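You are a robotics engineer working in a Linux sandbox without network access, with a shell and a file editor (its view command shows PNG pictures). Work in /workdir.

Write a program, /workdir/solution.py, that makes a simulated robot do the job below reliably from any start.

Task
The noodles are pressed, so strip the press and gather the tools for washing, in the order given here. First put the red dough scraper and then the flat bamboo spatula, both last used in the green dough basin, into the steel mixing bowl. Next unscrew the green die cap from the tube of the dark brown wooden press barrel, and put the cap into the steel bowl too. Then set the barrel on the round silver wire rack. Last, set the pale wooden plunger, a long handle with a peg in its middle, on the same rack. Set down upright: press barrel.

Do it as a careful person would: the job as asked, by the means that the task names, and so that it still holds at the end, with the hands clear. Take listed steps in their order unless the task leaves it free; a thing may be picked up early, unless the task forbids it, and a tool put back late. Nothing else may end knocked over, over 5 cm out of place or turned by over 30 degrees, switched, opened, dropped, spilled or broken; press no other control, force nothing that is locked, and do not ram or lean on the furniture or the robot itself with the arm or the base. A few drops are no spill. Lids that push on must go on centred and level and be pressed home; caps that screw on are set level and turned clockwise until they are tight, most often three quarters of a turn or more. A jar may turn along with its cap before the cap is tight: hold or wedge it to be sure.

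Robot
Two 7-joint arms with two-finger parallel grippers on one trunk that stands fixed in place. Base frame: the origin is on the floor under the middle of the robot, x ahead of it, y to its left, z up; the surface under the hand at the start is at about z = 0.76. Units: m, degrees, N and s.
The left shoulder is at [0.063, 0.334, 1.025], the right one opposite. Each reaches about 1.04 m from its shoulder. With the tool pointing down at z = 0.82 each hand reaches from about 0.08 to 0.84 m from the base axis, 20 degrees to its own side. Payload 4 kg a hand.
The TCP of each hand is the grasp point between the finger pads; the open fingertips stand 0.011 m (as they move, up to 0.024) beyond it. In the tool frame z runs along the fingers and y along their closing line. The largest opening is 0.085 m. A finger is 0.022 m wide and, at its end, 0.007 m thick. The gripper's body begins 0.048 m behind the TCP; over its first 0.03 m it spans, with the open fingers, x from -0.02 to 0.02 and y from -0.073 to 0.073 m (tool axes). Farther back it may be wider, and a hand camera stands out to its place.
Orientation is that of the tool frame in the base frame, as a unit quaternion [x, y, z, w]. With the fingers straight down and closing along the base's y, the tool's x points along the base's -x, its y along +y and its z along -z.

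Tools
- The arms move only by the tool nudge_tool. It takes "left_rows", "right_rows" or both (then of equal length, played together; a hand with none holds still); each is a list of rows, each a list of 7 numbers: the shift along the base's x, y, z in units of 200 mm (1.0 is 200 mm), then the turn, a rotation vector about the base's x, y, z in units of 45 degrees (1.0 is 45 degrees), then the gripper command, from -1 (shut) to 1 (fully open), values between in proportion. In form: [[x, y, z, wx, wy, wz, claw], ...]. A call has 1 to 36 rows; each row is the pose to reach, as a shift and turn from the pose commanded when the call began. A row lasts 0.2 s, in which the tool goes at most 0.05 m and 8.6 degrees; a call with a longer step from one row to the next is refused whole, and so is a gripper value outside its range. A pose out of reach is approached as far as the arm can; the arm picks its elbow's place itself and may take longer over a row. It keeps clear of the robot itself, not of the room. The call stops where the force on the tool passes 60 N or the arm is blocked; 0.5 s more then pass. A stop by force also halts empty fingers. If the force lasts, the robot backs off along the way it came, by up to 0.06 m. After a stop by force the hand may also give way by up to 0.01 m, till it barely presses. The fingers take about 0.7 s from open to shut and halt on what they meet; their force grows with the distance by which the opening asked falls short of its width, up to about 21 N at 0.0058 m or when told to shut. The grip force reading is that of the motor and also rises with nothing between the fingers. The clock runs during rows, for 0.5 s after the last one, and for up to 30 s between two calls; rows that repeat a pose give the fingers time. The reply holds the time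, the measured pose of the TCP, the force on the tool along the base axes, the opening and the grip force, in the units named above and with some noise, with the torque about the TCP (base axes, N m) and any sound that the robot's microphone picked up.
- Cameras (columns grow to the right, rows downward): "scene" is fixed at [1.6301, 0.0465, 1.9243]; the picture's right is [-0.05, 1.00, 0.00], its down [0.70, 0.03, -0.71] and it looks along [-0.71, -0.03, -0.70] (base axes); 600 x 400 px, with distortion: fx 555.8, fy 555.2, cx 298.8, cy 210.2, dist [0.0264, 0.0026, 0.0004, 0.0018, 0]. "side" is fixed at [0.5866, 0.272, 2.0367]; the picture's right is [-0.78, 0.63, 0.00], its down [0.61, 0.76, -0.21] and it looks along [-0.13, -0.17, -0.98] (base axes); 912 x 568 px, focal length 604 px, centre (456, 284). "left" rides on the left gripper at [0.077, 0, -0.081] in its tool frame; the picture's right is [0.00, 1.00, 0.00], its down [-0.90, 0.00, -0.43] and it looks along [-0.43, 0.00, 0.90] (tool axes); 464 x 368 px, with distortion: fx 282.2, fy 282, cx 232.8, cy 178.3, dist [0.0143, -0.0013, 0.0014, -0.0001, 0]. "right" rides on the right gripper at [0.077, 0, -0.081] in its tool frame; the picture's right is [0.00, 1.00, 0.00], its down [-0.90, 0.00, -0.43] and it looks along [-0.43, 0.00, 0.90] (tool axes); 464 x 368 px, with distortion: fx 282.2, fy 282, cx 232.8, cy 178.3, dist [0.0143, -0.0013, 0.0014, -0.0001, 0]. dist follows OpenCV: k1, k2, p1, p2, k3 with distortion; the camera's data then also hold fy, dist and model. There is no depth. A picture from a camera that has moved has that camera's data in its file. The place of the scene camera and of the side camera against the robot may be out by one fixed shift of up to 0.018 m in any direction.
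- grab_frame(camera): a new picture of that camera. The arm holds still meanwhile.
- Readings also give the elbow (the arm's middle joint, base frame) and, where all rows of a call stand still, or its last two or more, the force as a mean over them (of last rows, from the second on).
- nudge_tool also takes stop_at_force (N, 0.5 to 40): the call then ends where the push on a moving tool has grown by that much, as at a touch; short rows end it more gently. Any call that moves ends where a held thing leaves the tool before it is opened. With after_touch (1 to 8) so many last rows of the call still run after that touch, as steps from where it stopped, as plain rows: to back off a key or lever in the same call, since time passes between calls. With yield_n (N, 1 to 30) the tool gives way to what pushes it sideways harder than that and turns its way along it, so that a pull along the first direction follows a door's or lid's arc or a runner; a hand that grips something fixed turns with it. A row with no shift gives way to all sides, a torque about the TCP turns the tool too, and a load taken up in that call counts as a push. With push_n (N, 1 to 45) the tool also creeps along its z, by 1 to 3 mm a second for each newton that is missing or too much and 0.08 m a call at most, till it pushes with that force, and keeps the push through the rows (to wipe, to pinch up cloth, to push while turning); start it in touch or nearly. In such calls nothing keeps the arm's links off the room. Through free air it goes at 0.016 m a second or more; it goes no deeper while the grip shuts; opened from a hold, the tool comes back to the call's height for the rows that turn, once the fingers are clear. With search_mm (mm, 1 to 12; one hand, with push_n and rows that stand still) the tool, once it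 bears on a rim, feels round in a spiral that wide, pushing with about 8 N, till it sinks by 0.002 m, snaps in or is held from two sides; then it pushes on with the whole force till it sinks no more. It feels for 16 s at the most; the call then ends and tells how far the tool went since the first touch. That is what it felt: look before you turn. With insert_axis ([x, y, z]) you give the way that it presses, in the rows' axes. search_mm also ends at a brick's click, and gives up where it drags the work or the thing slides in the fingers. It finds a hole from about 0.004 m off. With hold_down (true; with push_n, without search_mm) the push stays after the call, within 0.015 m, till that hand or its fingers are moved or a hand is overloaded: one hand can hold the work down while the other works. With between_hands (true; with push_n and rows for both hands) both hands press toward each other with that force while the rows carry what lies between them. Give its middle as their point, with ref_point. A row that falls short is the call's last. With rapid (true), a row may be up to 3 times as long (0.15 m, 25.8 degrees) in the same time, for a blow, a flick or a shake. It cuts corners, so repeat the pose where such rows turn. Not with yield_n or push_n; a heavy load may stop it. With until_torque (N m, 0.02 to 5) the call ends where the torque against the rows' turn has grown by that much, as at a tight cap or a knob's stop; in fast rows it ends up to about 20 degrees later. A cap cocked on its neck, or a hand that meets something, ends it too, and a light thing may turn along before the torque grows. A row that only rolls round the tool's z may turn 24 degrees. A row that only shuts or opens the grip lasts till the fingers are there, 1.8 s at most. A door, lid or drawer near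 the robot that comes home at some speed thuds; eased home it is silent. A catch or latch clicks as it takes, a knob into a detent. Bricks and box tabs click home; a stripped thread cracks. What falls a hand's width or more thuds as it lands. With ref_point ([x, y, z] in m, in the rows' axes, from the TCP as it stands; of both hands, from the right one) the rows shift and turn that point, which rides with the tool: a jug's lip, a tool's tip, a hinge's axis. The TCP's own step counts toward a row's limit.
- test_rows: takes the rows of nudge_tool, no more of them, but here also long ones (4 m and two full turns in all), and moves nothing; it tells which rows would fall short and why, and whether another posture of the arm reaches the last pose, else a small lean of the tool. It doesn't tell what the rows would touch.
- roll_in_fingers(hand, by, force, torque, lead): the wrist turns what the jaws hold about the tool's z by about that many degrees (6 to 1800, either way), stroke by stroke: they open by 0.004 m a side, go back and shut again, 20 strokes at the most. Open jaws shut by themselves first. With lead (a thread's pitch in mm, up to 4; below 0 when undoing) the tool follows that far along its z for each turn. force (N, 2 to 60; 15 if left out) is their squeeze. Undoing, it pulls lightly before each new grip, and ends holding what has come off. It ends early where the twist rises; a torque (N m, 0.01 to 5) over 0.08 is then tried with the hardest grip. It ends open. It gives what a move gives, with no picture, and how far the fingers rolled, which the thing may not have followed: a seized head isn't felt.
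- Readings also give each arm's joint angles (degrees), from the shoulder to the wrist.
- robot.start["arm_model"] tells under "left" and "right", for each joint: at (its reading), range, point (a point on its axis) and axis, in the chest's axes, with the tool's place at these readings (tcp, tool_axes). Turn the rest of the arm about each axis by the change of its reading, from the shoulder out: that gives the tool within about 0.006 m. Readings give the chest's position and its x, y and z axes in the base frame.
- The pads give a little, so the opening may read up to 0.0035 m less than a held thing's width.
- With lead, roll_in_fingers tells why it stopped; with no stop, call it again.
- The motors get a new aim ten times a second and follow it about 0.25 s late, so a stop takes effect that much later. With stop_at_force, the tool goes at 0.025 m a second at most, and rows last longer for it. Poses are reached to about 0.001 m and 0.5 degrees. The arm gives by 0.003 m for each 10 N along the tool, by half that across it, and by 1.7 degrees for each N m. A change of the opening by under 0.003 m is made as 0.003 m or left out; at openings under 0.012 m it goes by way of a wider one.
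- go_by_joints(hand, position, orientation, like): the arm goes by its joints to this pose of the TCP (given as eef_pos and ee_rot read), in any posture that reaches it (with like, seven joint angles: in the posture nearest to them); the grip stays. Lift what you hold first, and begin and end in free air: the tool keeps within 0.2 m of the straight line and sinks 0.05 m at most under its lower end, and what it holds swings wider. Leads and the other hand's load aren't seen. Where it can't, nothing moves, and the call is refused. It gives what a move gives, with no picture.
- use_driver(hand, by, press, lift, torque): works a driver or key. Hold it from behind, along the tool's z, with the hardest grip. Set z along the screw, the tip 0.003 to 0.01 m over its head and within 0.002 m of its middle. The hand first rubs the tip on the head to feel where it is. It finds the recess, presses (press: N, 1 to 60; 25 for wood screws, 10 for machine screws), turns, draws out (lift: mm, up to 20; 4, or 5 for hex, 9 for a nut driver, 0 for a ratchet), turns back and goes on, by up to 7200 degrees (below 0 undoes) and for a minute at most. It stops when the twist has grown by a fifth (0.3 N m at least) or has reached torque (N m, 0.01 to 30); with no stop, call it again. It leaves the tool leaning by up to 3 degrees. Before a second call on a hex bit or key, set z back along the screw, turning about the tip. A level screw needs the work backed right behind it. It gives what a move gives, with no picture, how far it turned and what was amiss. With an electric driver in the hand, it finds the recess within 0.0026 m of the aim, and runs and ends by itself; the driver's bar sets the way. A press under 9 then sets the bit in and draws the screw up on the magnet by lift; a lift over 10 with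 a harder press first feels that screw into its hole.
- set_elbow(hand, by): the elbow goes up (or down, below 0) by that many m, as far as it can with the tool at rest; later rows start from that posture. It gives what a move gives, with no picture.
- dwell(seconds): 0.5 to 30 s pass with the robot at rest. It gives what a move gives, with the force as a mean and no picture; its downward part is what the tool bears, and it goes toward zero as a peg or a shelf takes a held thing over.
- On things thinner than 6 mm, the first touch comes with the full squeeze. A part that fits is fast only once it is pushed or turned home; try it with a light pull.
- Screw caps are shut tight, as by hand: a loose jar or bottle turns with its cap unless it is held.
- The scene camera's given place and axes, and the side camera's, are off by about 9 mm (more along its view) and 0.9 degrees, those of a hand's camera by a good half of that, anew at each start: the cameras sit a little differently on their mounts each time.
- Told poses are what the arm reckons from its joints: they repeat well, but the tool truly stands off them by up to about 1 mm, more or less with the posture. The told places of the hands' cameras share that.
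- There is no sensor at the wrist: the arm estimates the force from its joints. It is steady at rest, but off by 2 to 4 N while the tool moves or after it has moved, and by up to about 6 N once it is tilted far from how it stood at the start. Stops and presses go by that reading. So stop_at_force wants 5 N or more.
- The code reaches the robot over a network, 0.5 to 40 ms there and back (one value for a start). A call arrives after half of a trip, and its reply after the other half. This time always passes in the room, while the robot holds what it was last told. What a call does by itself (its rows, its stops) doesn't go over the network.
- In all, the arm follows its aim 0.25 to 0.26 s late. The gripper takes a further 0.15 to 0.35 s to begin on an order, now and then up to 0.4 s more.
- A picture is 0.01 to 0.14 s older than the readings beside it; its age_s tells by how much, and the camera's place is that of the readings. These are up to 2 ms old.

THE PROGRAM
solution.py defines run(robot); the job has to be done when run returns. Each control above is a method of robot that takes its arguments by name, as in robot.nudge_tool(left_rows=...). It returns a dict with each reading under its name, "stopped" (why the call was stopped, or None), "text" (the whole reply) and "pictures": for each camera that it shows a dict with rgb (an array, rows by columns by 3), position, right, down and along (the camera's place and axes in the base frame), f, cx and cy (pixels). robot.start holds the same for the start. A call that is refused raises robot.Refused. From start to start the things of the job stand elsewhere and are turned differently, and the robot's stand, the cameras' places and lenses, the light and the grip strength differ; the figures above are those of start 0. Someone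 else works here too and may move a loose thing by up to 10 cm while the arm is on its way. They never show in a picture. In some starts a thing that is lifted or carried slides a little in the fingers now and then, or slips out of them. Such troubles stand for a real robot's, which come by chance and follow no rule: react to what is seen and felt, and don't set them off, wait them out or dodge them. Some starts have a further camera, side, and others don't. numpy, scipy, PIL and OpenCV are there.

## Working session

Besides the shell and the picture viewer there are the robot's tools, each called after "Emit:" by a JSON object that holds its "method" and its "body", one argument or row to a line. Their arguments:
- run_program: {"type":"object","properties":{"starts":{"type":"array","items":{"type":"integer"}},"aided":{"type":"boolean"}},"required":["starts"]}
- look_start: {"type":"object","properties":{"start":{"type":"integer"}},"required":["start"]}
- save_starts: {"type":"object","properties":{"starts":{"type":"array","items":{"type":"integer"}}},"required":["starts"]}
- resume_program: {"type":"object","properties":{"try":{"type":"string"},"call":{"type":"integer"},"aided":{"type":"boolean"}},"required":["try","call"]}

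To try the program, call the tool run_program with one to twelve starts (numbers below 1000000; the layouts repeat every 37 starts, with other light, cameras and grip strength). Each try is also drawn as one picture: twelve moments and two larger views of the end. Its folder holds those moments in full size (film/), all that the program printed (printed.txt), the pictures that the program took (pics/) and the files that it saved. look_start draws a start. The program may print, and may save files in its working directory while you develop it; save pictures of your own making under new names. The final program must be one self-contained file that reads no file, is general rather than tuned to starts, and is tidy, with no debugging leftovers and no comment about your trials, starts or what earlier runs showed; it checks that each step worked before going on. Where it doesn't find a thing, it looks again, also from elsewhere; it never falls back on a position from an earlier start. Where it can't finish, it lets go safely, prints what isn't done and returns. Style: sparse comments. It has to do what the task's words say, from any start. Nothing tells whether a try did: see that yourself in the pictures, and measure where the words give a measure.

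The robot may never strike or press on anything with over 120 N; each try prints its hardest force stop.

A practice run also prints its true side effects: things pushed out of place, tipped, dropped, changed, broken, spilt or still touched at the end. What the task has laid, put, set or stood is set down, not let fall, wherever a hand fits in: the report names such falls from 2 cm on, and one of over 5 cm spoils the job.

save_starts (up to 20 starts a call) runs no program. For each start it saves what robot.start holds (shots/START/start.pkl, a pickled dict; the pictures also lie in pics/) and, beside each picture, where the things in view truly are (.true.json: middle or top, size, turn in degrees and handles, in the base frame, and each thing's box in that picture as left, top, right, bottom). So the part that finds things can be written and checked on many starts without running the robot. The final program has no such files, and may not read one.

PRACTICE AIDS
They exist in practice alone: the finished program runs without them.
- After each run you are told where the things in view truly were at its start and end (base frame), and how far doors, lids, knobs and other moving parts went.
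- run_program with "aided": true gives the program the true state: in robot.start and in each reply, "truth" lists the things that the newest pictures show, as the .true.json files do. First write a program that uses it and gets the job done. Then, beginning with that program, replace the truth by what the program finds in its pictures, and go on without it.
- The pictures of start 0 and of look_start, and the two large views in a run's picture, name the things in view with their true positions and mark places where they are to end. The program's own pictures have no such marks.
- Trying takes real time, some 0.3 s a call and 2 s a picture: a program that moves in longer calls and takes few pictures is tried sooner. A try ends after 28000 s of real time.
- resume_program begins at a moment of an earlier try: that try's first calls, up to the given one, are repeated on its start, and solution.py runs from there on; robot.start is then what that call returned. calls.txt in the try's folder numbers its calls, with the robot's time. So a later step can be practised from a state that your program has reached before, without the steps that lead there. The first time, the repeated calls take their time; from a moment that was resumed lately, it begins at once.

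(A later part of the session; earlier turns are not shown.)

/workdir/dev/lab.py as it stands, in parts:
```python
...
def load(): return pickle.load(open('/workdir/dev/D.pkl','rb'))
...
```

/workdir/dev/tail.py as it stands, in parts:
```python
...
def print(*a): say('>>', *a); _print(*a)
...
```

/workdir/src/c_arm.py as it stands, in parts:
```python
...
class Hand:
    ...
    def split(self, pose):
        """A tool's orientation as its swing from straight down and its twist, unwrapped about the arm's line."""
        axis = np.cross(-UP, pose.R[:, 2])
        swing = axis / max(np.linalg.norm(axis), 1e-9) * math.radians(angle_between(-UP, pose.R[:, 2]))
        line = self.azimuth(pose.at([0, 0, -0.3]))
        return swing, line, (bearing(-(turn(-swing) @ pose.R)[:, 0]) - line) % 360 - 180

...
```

```bash
cd /workdir; python - <<'E'
import cv2,glob,json,numpy as np
for st in (229,230,232,233):
    fs=sorted(glob.glob(f'runs/021_start{st}/pics/*_right.png'))
    print(st,' '.join(f"{f.split('/')[-1][:3]}:{json.load(open(f[:-4]+'.json'))['position'][2]:.2f}" for f in fs))
    fs=sorted(glob.glob(f'runs/021_start{st}/pics/*_left.png'))
    print('   L',' '.join(f"{f.split('/')[-1][:3]}:{json.load(open(f[:-4]+'.json'))['position'][2]:.2f}" for f in fs))
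E
```

```text
229 000:1.25 022:1.31 024:1.31 027:1.31 029:1.13 032:1.13 034:1.13 117:1.13 119:1.13 127:1.18 133:1.00 148:1.08 157:1.13 159:1.13 161:1.10 164:1.28 167:1.13 169:1.13 173:0.99 184:1.28 186:1.13 188:1.13 193:0.99 206:1.13 208:1.13 210:1.28 212:1.13 214:1.13 219:1.02 232:1.13 234:1.13
   L 000:1.26 008:1.31 010:1.31 013:1.13 015:1.13 018:1.13 038:1.28 041:1.28 043:1.13 045:1.13 047:1.11 052:1.01 060:1.10 070:1.13 072:1.13 074:1.10 077:1.28 079:1.28 081:1.13 084:1.13 086:1.11 091:1.01 100:1.08 109:1.13 111:1.13 113:1.11
230 000:1.25 023:1.31 026:1.31 028:1.31 031:1.13 033:1.13 036:1.13 119:1.13 121:1.13 126:0.99 140:1.13 142:1.13 151:1.18 157:1.00 171:1.08 180:1.13 183:1.13 185:1.10 187:1.28 189:1.13 191:1.13 196:0.99 198:0.98 202:1.28 204:1.13 206:1.13 211:0.99 224:1.13 226:1.13 228:1.28 230:1.13 232:1.13 237:1.02 239:1.01 252:1.28 254:1.13 256:1.13 260:1.00 274:1.13 276:1.13
   L 000:1.25 008:1.31 012:1.31 014:1.13 017:1.13 019:1.13 040:1.28 042:1.28 044:1.13 047:1.13 049:1.11 054:1.01 062:1.10 072:1.13 074:1.13 076:1.10 079:1.28 081:1.28 083:1.13 085:1.13 088:1.11 093:1.00 101:1.08 111:1.13 113:1.13 115:1.10
232 000:1.22 022:1.31 025:1.31 027:1.31 030:1.13 032:1.13 035:1.13 123:1.13 125:1.13 132:1.18 138:1.00 153:1.08 162:1.13 164:1.13 166:1.10 168:1.28 171:1.13 173:1.13 177:0.99 189:1.28 191:1.13 193:1.13 198:0.98 211:1.13 213:1.13 215:1.28 217:1.13 220:1.13 224:1.02 226:1.01 239:1.28 241:1.13 243:1.13 248:1.00 261:1.13 264:1.13
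   L 000:1.21 008:1.31 011:1.31 013:1.13 016:1.13 018:1.13 039:1.28 041:1.28 043:1.13 046:1.13 048:1.11 053:1.00 061:1.09 071:1.13 073:1.12 075:1.10 078:1.28 080:1.28 082:1.13 085:1.13 087:1.11 092:1.00 094:1.00 096:1.00 105:1.08 114:1.13 116:1.13 119:1.10
233 000:1.26 022:1.31 024:1.31 026:1.31 029:1.13 031:1.13 034:1.13 119:1.13 121:1.13 128:1.18 134:1.00 148:1.08 158:1.13 160:1.13 162:1.10 164:1.28 167:1.13 169:1.13 173:0.99 182:1.28 184:1.13 186:1.13 191:0.99 204:1.13 206:1.13 208:1.28 210:1.13 213:1.13 217:1.00 219:1.00 221:1.00 235:1.28 237:1.13 240:1.13 244:1.00 259:1.13 261:1.13
   L 000:1.19 008:1.31 010:1.31 013:1.13 015:1.13 018:1.13 038:1.28 040:1.28 042:1.13 045:1.13 047:1.11 052:1.01 060:1.10 069:1.13 072:1.13 074:1.10 077:1.28 079:1.28 084:1.13 086:1.13 088:1.11 093:1.00 101:1.08 111:1.13 113:1.13 115:1.11
```

View /workdir/runs/021_start233/film.png

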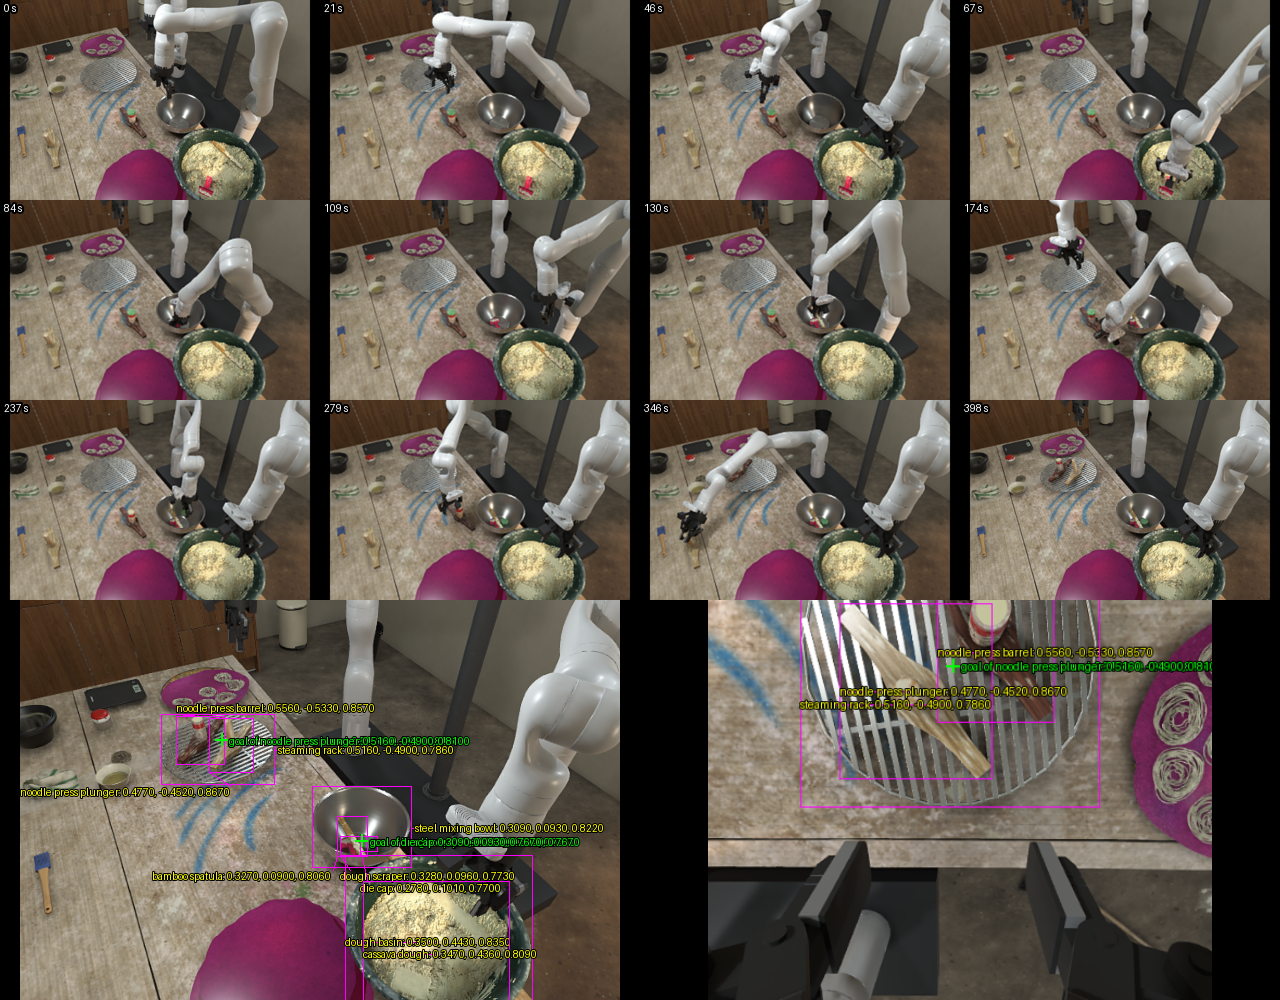

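```bash
cd /workdir; python - <<'E'
import cv2,glob,json,numpy as np
rows=[]
for st,ns in ((229,(169,173,188,193)),(230,(191,196,198,206)),(232,(173,177,193,198)),(233,(169,173,186,191))):
    ims=[]
    for n in ns:
        f=f'runs/021_start{st}/pics/{n:03d}_right.png'; im=cv2.imread(f); j=json.load(open(f[:-4]+'.json'))
        cv2.putText(im,f'{st}/{n} '+str(np.round(j.get('position'),3)),(5,20),0,0.55,(0,255,255),2); ims.append(im)
    rows.append(np.hstack(ims))
cv2.imwrite('dev/m1.png',cv2.resize(np.vstack(rows),None,fx=.75,fy=.75))
E
```

```text
(no output)
```

View /workdir/dev/m1.png

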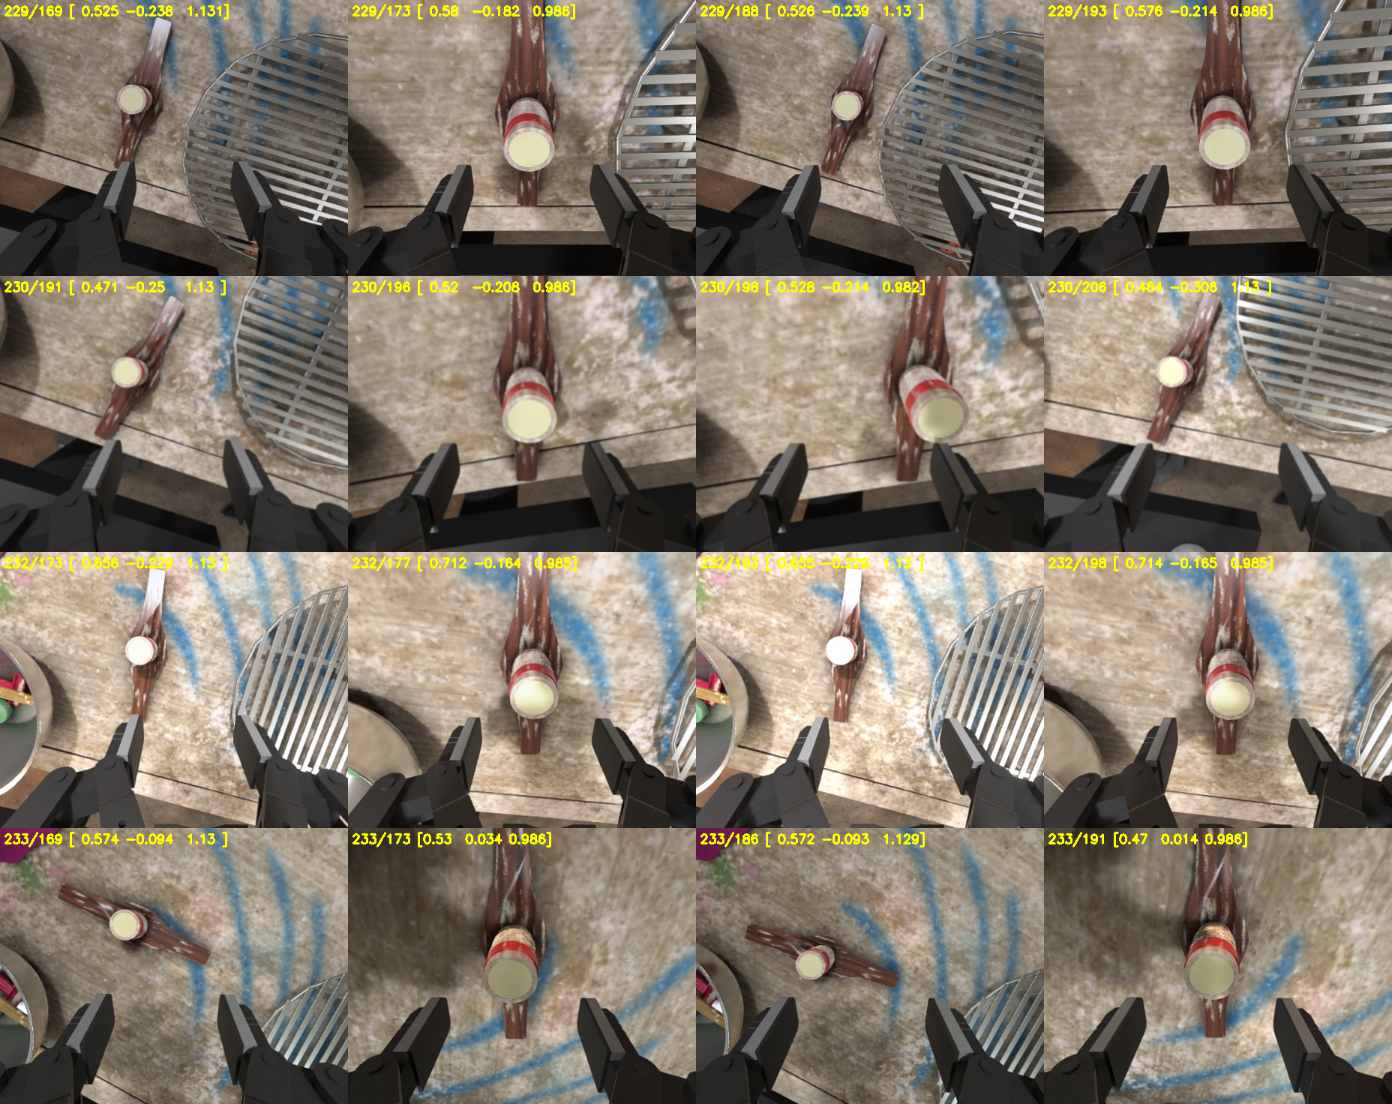

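Emit:
{"method": "run_program", "body": {
  "starts": [236,37028,74024,111032,148034,185016,222018,259001,296035,333021,370027,407030]
}}

```text
start 236: the program ran to its end; ended at 370 s after 207 calls; force stops 0; side effects: none; picture: runs/022_start236/film.png
truly, at the start (base frame, m): dough scraper middle [0.48, 0.538, 0.86], turned -142.0 degrees; steel mixing bowl middle [0.39, 0.15, 0.822], turned -90.0 degrees; bamboo spatula middle [0.307, 0.461, 0.855], turned 99.0 degrees; noodle press barrel middle [0.621, -0.034, 0.807], turned 101.0 degrees; die cap middle [0.621, -0.034, 0.851], turned 101.0 degrees; steaming rack top [0.597, -0.456, 0.81], turned -87.0 degrees; noodle press plunger middle [0.927, 0.023, 0.817], turned 80.0 degrees; dough basin middle [0.4, 0.493, 0.835], turned -90.0 degrees; cassava dough middle [0.397, 0.486, 0.809]; steaming rack middle [0.597, -0.456, 0.786], turned -87.0 degrees
truly, at the end (base frame, m): dough scraper middle [0.408, 0.154, 0.773], turned 89.0 degrees; steel mixing bowl middle [0.39, 0.15, 0.822], turned -90.0 degrees; bamboo spatula middle [0.407, 0.147, 0.806], turned -92.0 degrees; noodle press barrel middle [0.637, -0.497, 0.857], turned 64.0 degrees; die cap middle [0.359, 0.158, 0.77], turned 61.0 degrees; steaming rack top [0.597, -0.456, 0.81], turned -87.0 degrees; noodle press plunger middle [0.554, -0.418, 0.867], turned 60.0 degrees; dough basin middle [0.4, 0.493, 0.835], turned -90.0 degrees; cassava dough middle [0.397, 0.486, 0.809]; steaming rack middle [0.597, -0.456, 0.786], turned -87.0 degrees
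truly, parts that move: dial turns from 0 (shut) to 355 (open) degrees: 0 at the start, 0 to 0 on the way, 0 at the end
All done.

start 37028: the program ran to its end; ended at 331 s after 183 calls; force stops 0; side effects: none; picture: runs/022_start37028/film.png
truly, at the start (base frame, m): dough scraper middle [0.53, 0.488, 0.86], turned -142.0 degrees; steel mixing bowl middle [0.44, 0.1, 0.822], turned -90.0 degrees; bamboo spatula middle [0.357, 0.411, 0.855], turned 99.0 degrees; noodle press barrel middle [0.533, -0.244, 0.807], turned -5.0 degrees; die cap middle [0.533, -0.244, 0.851], turned -5.0 degrees; steaming rack top [0.497, -0.52, 0.81], turned 176.0 degrees; noodle press plunger middle [0.871, -0.245, 0.817], turned -5.0 degrees; dough basin middle [0.45, 0.443, 0.835], turned -90.0 degrees; cassava dough middle [0.447, 0.436, 0.809]
truly, at the end (base frame, m): dough scraper middle [0.461, 0.104, 0.773], turned 83.0 degrees; steel mixing bowl middle [0.44, 0.1, 0.822], turned -90.0 degrees; bamboo spatula middle [0.436, 0.101, 0.804], turned 80.0 degrees; noodle press barrel middle [0.454, -0.559, 0.857], turned -40.0 degrees; die cap middle [0.407, 0.1, 0.77], turned 160.0 degrees; steaming rack top [0.497, -0.52, 0.81], turned 176.0 degrees; noodle press plunger middle [0.538, -0.481, 0.867], turned -40.0 degrees; dough basin middle [0.45, 0.443, 0.835], turned -90.0 degrees; cassava dough middle [0.447, 0.436, 0.809]; steaming rack middle [0.497, -0.52, 0.786], turned 176.0 degrees
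All done.

start 74024: the program ran to its end; ended at 375 s after 210 calls; force stops 0; side effects: none; picture: runs/022_start74024/film.png
truly, at the start (base frame, m): dough scraper middle [0.53, 0.588, 0.86], turned -142.0 degrees; steel mixing bowl middle [0.44, 0.2, 0.822], turned -90.0 degrees; bamboo spatula middle [0.357, 0.511, 0.855], turned 99.0 degrees; noodle press barrel middle [0.569, -0.056, 0.807], turned -13.0 degrees; die cap middle [0.569, -0.056, 0.851], turned -13.0 degrees; steaming rack top [0.655, -0.453, 0.81], turned 3.0 degrees; noodle press plunger middle [0.907, -0.058, 0.817], turned 32.0 degrees; dough basin middle [0.45, 0.543, 0.835], turned -90.0 degrees; cassava dough middle [0.447, 0.536, 0.809]
truly, at the end (base frame, m): dough scraper middle [0.458, 0.205, 0.773], turned 88.0 degrees; steel mixing bowl middle [0.44, 0.2, 0.822], turned -90.0 degrees; bamboo spatula middle [0.456, 0.2, 0.806], turned -92.0 degrees; noodle press barrel middle [0.695, -0.495, 0.857], turned -120.0 degrees; die cap middle [0.408, 0.208, 0.77], turned 123.0 degrees; steaming rack top [0.655, -0.453, 0.81], turned 3.0 degrees; noodle press plunger middle [0.614, -0.413, 0.867], turned 60.0 degrees; dough basin middle [0.45, 0.543, 0.835], turned -90.0 degrees; cassava dough middle [0.447, 0.536, 0.809]; steaming rack middle [0.655, -0.453, 0.786], turned 3.0 degrees
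truly, parts that move: dial turns from 0 (shut) to 355 (open) degrees: 0 at the start, 0 to 0 on the way, 0 at the end
All done.

start 111032: the program ran to its end; ended at 353 s after 205 calls; force stops 0; side effects: none; picture: runs/022_start111032/film.png
truly, at the start (base frame, m): dough scraper middle [0.63, 0.538, 0.86], turned -142.0 degrees; steel mixing bowl middle [0.54, 0.15, 0.822], turned -90.0 degrees; bamboo spatula middle [0.457, 0.461, 0.855], turned 99.0 degrees; noodle press barrel middle [0.6, -0.13, 0.807], turned 0.0 degrees; die cap middle [0.6, -0.13, 0.851], turned 0.0 degrees; steaming rack top [0.689, -0.412, 0.81], turned -13.0 degrees; noodle press plunger middle [0.996, -0.03, 0.817], turned -167.0 degrees
truly, at the end (base frame, m): dough scraper middle [0.559, 0.154, 0.777], turned 86.0 degrees; steel mixing bowl middle [0.54, 0.15, 0.822], turned -90.0 degrees; bamboo spatula middle [0.563, 0.148, 0.807], turned 89.0 degrees; noodle press barrel middle [0.691, -0.471, 0.857], turned 20.0 degrees; die cap middle [0.516, 0.128, 0.776], turned -156.0 degrees; steaming rack top [0.689, -0.412, 0.81], turned -13.0 degrees; noodle press plunger middle [0.689, -0.352, 0.867], turned -160.0 degrees; dough basin middle [0.55, 0.493, 0.835], turned -90.0 degrees; cassava dough middle [0.547, 0.486, 0.808]
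All done.

start 148034: the program ran to its end; ended at 373 s after 206 calls; force stops 0; side effects: none; picture: runs/022_start148034/film.png
truly, at the start (base frame, m): dough scraper middle [0.43, 0.388, 0.86], turned -142.0 degrees; steel mixing bowl middle [0.34, 0.0, 0.822], turned -90.0 degrees; bamboo spatula middle [0.257, 0.311, 0.855], turned 99.0 degrees; noodle press barrel middle [0.4, -0.28, 0.807], turned 0.0 degrees; die cap middle [0.4, -0.28, 0.851], turned 0.0 degrees; steaming rack top [0.443, -0.588, 0.81], turned 13.0 degrees; noodle press plunger middle [0.803, -0.254, 0.817], turned 166.0 degrees
truly, at the end (base frame, m): dough scraper middle [0.359, 0.009, 0.773], turned 89.0 degrees; steel mixing bowl middle [0.341, 0.003, 0.822], turned -90.0 degrees; bamboo spatula middle [0.357, 0.0, 0.806], turned 88.0 degrees; noodle press barrel middle [0.401, -0.626, 0.857], turned -60.0 degrees; die cap middle [0.309, 0.013, 0.77], turned 125.0 degrees; steaming rack top [0.443, -0.588, 0.81], turned 13.0 degrees; noodle press plunger middle [0.484, -0.55, 0.867], turned 120.0 degrees; steaming rack middle [0.443, -0.588, 0.786], turned 13.0 degrees; dough basin middle [0.35, 0.343, 0.835], turned -90.0 degrees; cassava dough middle [0.347, 0.337, 0.808]
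All done.

start 185016: the program ran to its end; ended at 363 s after 209 calls; force stops 0; side effects: none; picture: runs/022_start185016/film.png
truly, at the start (base frame, m): dough scraper middle [0.529, 0.488, 0.86], turned -142.0 degrees; steel mixing bowl middle [0.44, 0.1, 0.822], turned -90.0 degrees; bamboo spatula middle [0.357, 0.411, 0.855], turned 99.0 degrees; noodle press barrel middle [0.575, -0.129, 0.807], turned 8.0 degrees; die cap middle [0.575, -0.129, 0.851], turned 8.0 degrees; steaming rack top [0.573, -0.476, 0.81], turned -79.0 degrees; noodle press plunger middle [0.993, -0.193, 0.817], turned 43.0 degrees; steaming rack middle [0.573, -0.476, 0.786], turned -79.0 degrees; dough basin middle [0.45, 0.443, 0.835], turned -90.0 degrees; cassava dough middle [0.447, 0.436, 0.809]
truly, at the end (base frame, m): dough scraper middle [0.457, 0.105, 0.773], turned 88.0 degrees; steel mixing bowl middle [0.44, 0.1, 0.822], turned -90.0 degrees; bamboo spatula middle [0.456, 0.099, 0.806], turned 88.0 degrees; noodle press barrel middle [0.532, -0.516, 0.857], turned -40.0 degrees; die cap middle [0.408, 0.108, 0.77], turned 151.0 degrees; steaming rack top [0.573, -0.476, 0.81], turned -79.0 degrees; noodle press plunger middle [0.613, -0.436, 0.867], turned -40.0 degrees; dough basin middle [0.45, 0.443, 0.835], turned -90.0 degrees; cassava dough middle [0.446, 0.437, 0.808]; steaming rack middle [0.573, -0.476, 0.786], turned -79.0 degrees
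All done.

start 222018: the program ran to its end; ended at 377 s after 223 calls; force stops 0; side effects: none; picture: runs/022_start222018/film.png
truly, at the start (base frame, m): dough scraper middle [0.58, 0.438, 0.86], turned -142.0 degrees; steel mixing bowl middle [0.49, 0.05, 0.822], turned -90.0 degrees; bamboo spatula middle [0.407, 0.361, 0.855], turned 99.0 degrees; noodle press barrel middle [0.644, -0.228, 0.807], turned -175.0 degrees; die cap middle [0.644, -0.228, 0.851], turned -175.0 degrees; steaming rack top [0.524, -0.59, 0.81], turned 172.0 degrees; noodle press plunger middle [0.926, -0.078, 0.817], turned 118.0 degrees
truly, at the end (base frame, m): dough scraper middle [0.508, 0.056, 0.773], turned 88.0 degrees; steel mixing bowl middle [0.49, 0.05, 0.822], turned -90.0 degrees; bamboo spatula middle [0.508, 0.052, 0.807], turned -92.0 degrees; noodle press barrel middle [0.482, -0.63, 0.857], turned 140.0 degrees; die cap middle [0.458, 0.059, 0.77], turned -41.0 degrees; steaming rack top [0.524, -0.59, 0.81], turned 172.0 degrees; noodle press plunger middle [0.563, -0.549, 0.867], turned 140.0 degrees; dough basin middle [0.5, 0.393, 0.835], turned -90.0 degrees; cassava dough middle [0.497, 0.386, 0.809]; steaming rack middle [0.524, -0.59, 0.786], turned 172.0 degrees
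All done.

start 259001: the program ran to its end; ended at 332 s after 186 calls; force stops 0; side effects: none; picture: runs/022_start259001/film.png
truly, at the start (base frame, m): dough scraper middle [0.58, 0.438, 0.86], turned -142.0 degrees; steel mixing bowl middle [0.49, 0.05, 0.822], turned -90.0 degrees; bamboo spatula middle [0.407, 0.361, 0.855], turned 99.0 degrees; noodle press barrel middle [0.55, -0.23, 0.807], turned 0.0 degrees; die cap middle [0.55, -0.23, 0.851], turned 0.0 degrees; steaming rack top [0.657, -0.567, 0.81], turned -107.0 degrees; noodle press plunger middle [0.878, -0.088, 0.817], turned 57.0 degrees; dough basin middle [0.5, 0.393, 0.835], turned -90.0 degrees; cassava dough middle [0.497, 0.386, 0.809]
truly, at the end (base frame, m): dough scraper middle [0.507, 0.054, 0.773], turned 88.0 degrees; steel mixing bowl middle [0.49, 0.05, 0.822], turned -90.0 degrees; bamboo spatula middle [0.509, 0.05, 0.807], turned 88.0 degrees; noodle press barrel middle [0.635, -0.628, 0.857], turned 0.0 degrees; die cap middle [0.459, 0.059, 0.77], turned 154.0 degrees; steaming rack top [0.657, -0.567, 0.81], turned -107.0 degrees; noodle press plunger middle [0.678, -0.525, 0.867], turned 0.0 degrees; dough basin middle [0.5, 0.393, 0.835], turned -90.0 degrees; cassava dough middle [0.497, 0.386, 0.809]; steaming rack middle [0.657, -0.567, 0.786], turned -107.0 degrees
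All done.

start 296035: the program ran to its end; ended at 329 s after 184 calls; force stops 0; side effects: none; picture: runs/022_start296035/film.png
truly, at the start (base frame, m): dough scraper middle [0.48, 0.538, 0.86], turned -142.0 degrees; steel mixing bowl middle [0.39, 0.15, 0.822], turned -90.0 degrees; bamboo spatula middle [0.307, 0.461, 0.855], turned 99.0 degrees; noodle press barrel middle [0.528, -0.114, 0.807], turned 3.0 degrees; die cap middle [0.528, -0.114, 0.851], turned 3.0 degrees; steaming rack top [0.438, -0.457, 0.81], turned 106.0 degrees; noodle press plunger middle [0.754, 0.026, 0.817], turned -84.0 degrees; steaming rack middle [0.438, -0.457, 0.786], turned 106.0 degrees
truly, at the end (base frame, m): dough scraper middle [0.408, 0.152, 0.773], turned 88.0 degrees; steel mixing bowl middle [0.39, 0.15, 0.822], turned -90.0 degrees; bamboo spatula middle [0.408, 0.15, 0.806], turned 88.0 degrees; noodle press barrel middle [0.397, -0.498, 0.857], turned -43.0 degrees; die cap middle [0.358, 0.159, 0.77], turned 142.0 degrees; steaming rack top [0.438, -0.457, 0.81], turned 106.0 degrees; noodle press plunger middle [0.477, -0.416, 0.867], turned -38.0 degrees; dough basin middle [0.4, 0.493, 0.835], turned -90.0 degrees; cassava dough middle [0.397, 0.486, 0.809]; steaming rack middle [0.438, -0.457, 0.786], turned 106.0 degrees
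All done.

start 333021: the program ran to its end; ended at 391 s after 222 calls; force stops 0; side effects: none; picture: runs/022_start333021/film.png
truly, at the start (base frame, m): dough scraper middle [0.53, 0.488, 0.86], turned -142.0 degrees; steel mixing bowl middle [0.44, 0.1, 0.822], turned -90.0 degrees; bamboo spatula middle [0.357, 0.411, 0.855], turned 99.0 degrees; noodle press barrel middle [0.618, -0.163, 0.807], turned -156.0 degrees; die cap middle [0.618, -0.163, 0.851], turned -156.0 degrees; steaming rack top [0.653, -0.539, 0.81], turned 7.0 degrees; noodle press plunger middle [0.908, -0.046, 0.817], turned -36.0 degrees
truly, at the end (base frame, m): dough scraper middle [0.457, 0.104, 0.773], turned 88.0 degrees; steel mixing bowl middle [0.44, 0.1, 0.822], turned -90.0 degrees; bamboo spatula middle [0.457, 0.099, 0.806], turned 88.0 degrees; noodle press barrel middle [0.693, -0.499, 0.857], turned 140.0 degrees; die cap middle [0.407, 0.109, 0.77], turned -39.0 degrees; steaming rack top [0.653, -0.539, 0.81], turned 7.0 degrees; noodle press plunger middle [0.613, -0.579, 0.867], turned -40.0 degrees; dough basin middle [0.45, 0.443, 0.835], turned -90.0 degrees; cassava dough middle [0.447, 0.436, 0.809]; steaming rack middle [0.653, -0.539, 0.786], turned 7.0 degrees
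All done.

start 370027: the program ran to its end; ended at 357 s after 208 calls; force stops 0; side effects: none; picture: runs/022_start370027/film.png
truly, at the start (base frame, m): dough scraper middle [0.58, 0.438, 0.86], turned -142.0 degrees; steel mixing bowl middle [0.49, 0.05, 0.822], turned -90.0 degrees; bamboo spatula middle [0.407, 0.361, 0.855], turned 99.0 degrees; noodle press barrel middle [0.544, -0.218, 0.807], turned 1.0 degrees; die cap middle [0.544, -0.218, 0.851], turned 1.0 degrees; steaming rack top [0.573, -0.529, 0.81], turned -16.0 degrees; noodle press plunger middle [0.94, -0.168, 0.817], turned -3.0 degrees; steaming rack middle [0.573, -0.529, 0.786], turned -16.0 degrees; dough basin middle [0.5, 0.393, 0.835], turned -90.0 degrees; cassava dough middle [0.497, 0.386, 0.809]
truly, at the end (base frame, m): dough scraper middle [0.508, 0.057, 0.773], turned 89.0 degrees; steel mixing bowl middle [0.491, 0.053, 0.822], turned -89.0 degrees; bamboo spatula middle [0.514, 0.059, 0.807], turned 89.0 degrees; noodle press barrel middle [0.531, -0.568, 0.857], turned -40.0 degrees; die cap middle [0.461, 0.061, 0.77], turned 152.0 degrees; steaming rack top [0.573, -0.529, 0.81], turned -16.0 degrees; noodle press plunger middle [0.612, -0.489, 0.867], turned -40.0 degrees; dough basin middle [0.5, 0.393, 0.835], turned -90.0 degrees; cassava dough middle [0.496, 0.386, 0.809]; steaming rack middle [0.573, -0.529, 0.786], turned -16.0 degrees
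All done.

start 407030: the program ran to its end; ended at 378 s after 207 calls; force stops 0; side effects: none; picture: runs/022_start407030/film.png
truly, at the start (base frame, m): dough scraper middle [0.429, 0.488, 0.86], turned -142.0 degrees; steel mixing bowl middle [0.34, 0.1, 0.822], turned -90.0 degrees; bamboo spatula middle [0.257, 0.411, 0.855], turned 99.0 degrees; noodle press barrel middle [0.47, -0.182, 0.807], turned 165.0 degrees; die cap middle [0.47, -0.182, 0.851], turned 165.0 degrees; steaming rack top [0.438, -0.513, 0.81], turned -166.0 degrees; noodle press plunger middle [0.878, -0.019, 0.817], turned -71.0 degrees; steaming rack middle [0.438, -0.513, 0.786], turned -166.0 degrees
truly, at the end (base frame, m): dough scraper middle [0.357, 0.106, 0.773], turned 89.0 degrees; steel mixing bowl middle [0.34, 0.1, 0.822], turned -90.0 degrees; bamboo spatula middle [0.359, 0.097, 0.806], turned 89.0 degrees; noodle press barrel middle [0.4, -0.554, 0.857], turned 120.0 degrees; die cap middle [0.31, 0.099, 0.775], turned -35.0 degrees; steaming rack top [0.438, -0.513, 0.81], turned -166.0 degrees; noodle press plunger middle [0.481, -0.478, 0.867], turned -60.0 degrees; dough basin middle [0.35, 0.443, 0.835], turned -90.0 degrees; steaming rack middle [0.438, -0.513, 0.786], turned -166.0 degrees; cassava dough middle [0.347, 0.436, 0.809]
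All done.
```

View /workdir/runs/022_start111032/film.png

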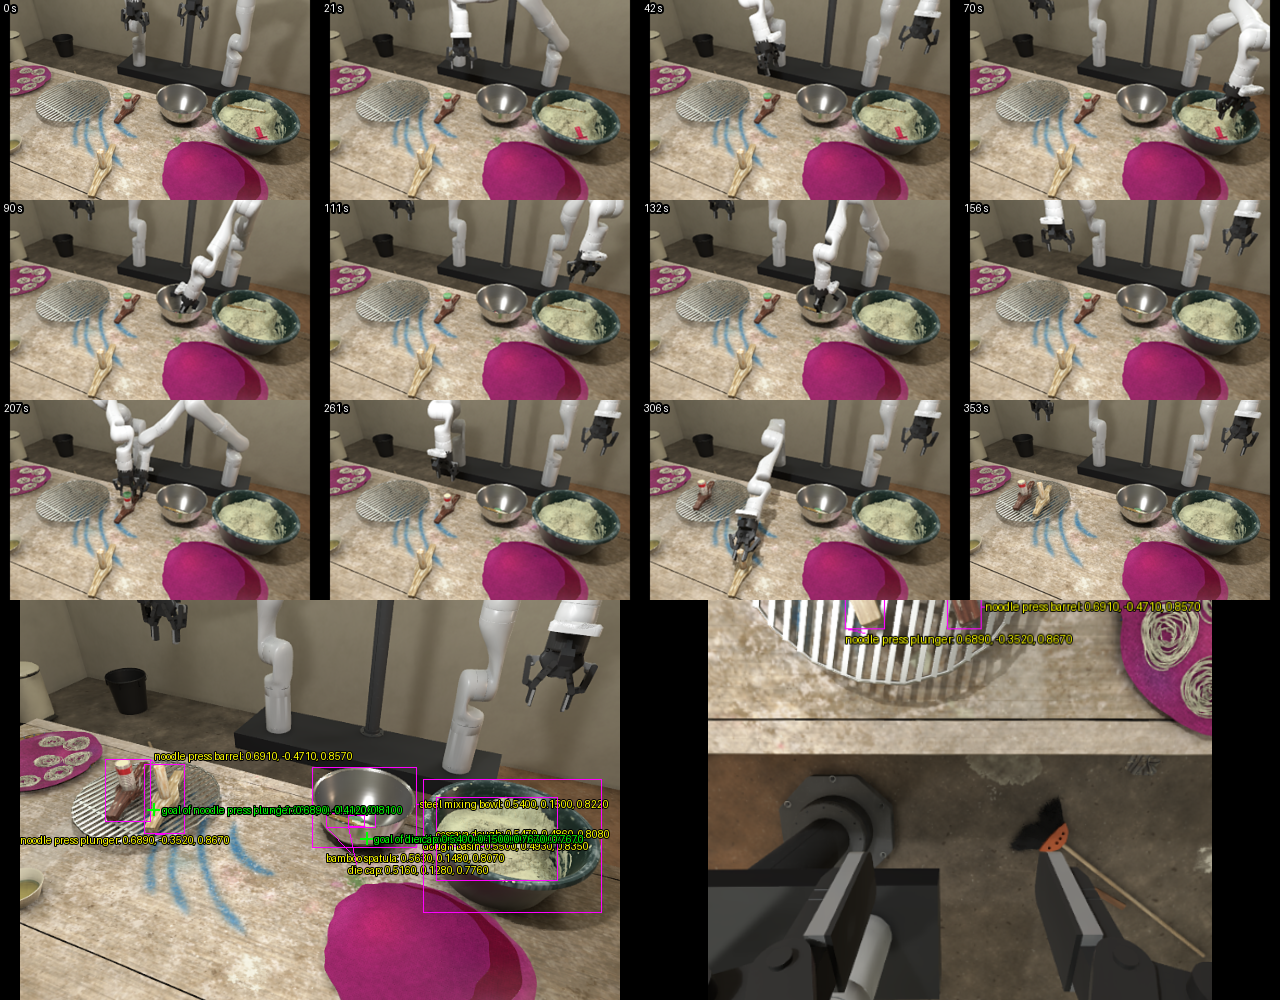

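```bash
cd /workdir; md5sum solution.py runs/022_start407030/solution.py runs/021_start224/solution.py; cat runs/02[12]_*/printed.txt | sort | uniq -c; tail -20 solution.py; grep -n "#" solution.py | cut -c1-150
```

```text
3c99c83a41e231bc4c102f8b6bdb3ce4  solution.py
3c99c83a41e231bc4c102f8b6bdb3ce4  runs/022_start407030/solution.py
3c99c83a41e231bc4c102f8b6bdb3ce4  runs/021_start224/solution.py
     24 All done.
      1 Trying again: the barrel may have moved
      2 Trying again: the barrel slipped out
      1 Trying again: the fingers met something on their way in
                    self.release(hand)
                self.park(hand)


def run(robot):
    job = Job(robot)
    steps = [('look over the table', job.survey),
             ('put the scraper into the bowl', lambda: job.tool_to_bowl(SCRAPER)),
             ('put the spatula into the bowl', lambda: job.tool_to_bowl(SPATULA)),
             ('unscrew the cap and put it into the bowl', job.cap_to_bowl),
             ('set the barrel on the rack', lambda: job.part_to_rack(BARREL)),
             ('set the plunger on the rack', lambda: job.part_to_rack(PLUNGER))]
    try:
        while steps:
            job.repeat(steps[0][1])
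            steps.pop(0)
        print('All done.')
    except Exception as trouble:  # whatever it is, the hands must still let go
        print(f'Stopped: {trouble}. Not done: ' + '; '.join(name for name, _ in steps) + '.')
    job.finish()
21:BOWL_WALL = np.array([(0.057, 0.767), (0.093, 0.805), (0.114, 0.845), (BOWL_RADIUS, BOWL_RIM)])  # radius, z
115:# Seeing
117:# Middle and spread of (log brightness, log red/green, log green/blue), measured against the table.
328:            return np.mean(np.maximum(scores, np.divide(scores, 4)), axis=0)  # it may be hidden in some views
381:# The things
418:    least: float            # lowest score that counts as seen
419:    levels: tuple = ()      # heights at which it stands upright
422:    bite: float = 0.0       # how far the fingertips go beyond a grip's point
424:    widths: tuple = ()      # range of the opening while it is held
473:TOPPLED = Pose(np.array([0, 0, 0.038]), turn([math.radians(102), 0, 0]))  # barrel or plunger on its side
476:# The arms
479:SIGHT = np.array([-0.267, 0, 0.964])  # through the middle of the picture's part that the fingers leave free
480:SPARE_BELOW, SPARE_ABOVE = (8, 8, 8, 30, 8, 8, 8), (8, 8, 8, 3.5, 8, 8, 8)  # joint travel kept in reserve, degrees
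703:# The job
705:NEAR, FAR = TABLE + 0.37, TABLE + 0.52  # camera heights for a close and for a wide look
706:FREE_AIR = 0.97                         # an empty hand travels at least this high
746:    # Room to move
810:    # Finding things
861:        loose = best(fit for fit in free if not thing.levels or fit[0].tilt < 150)  # not balanced upside down
917:    # Picking up and setting down
937:            awkward = abs(hand.split(grip)[2]) / 30 + 30 * max(-grip.R[2, 0], 0)  # much twist, camera low
954:                # From so close the view may be poor: a thing found again where it was is taken as unmoved.
996:            hand.move(back(hand.pose, np.clip(0.0065 - short, -0.001, 0.002)))  # they grow longer as they shut
1107:    # The cap
1171:    # Each step does one round of work and returns True once it sees that its part is done.
1279:    except Exception as trouble:  # whatever it is, the hands must still let go
```

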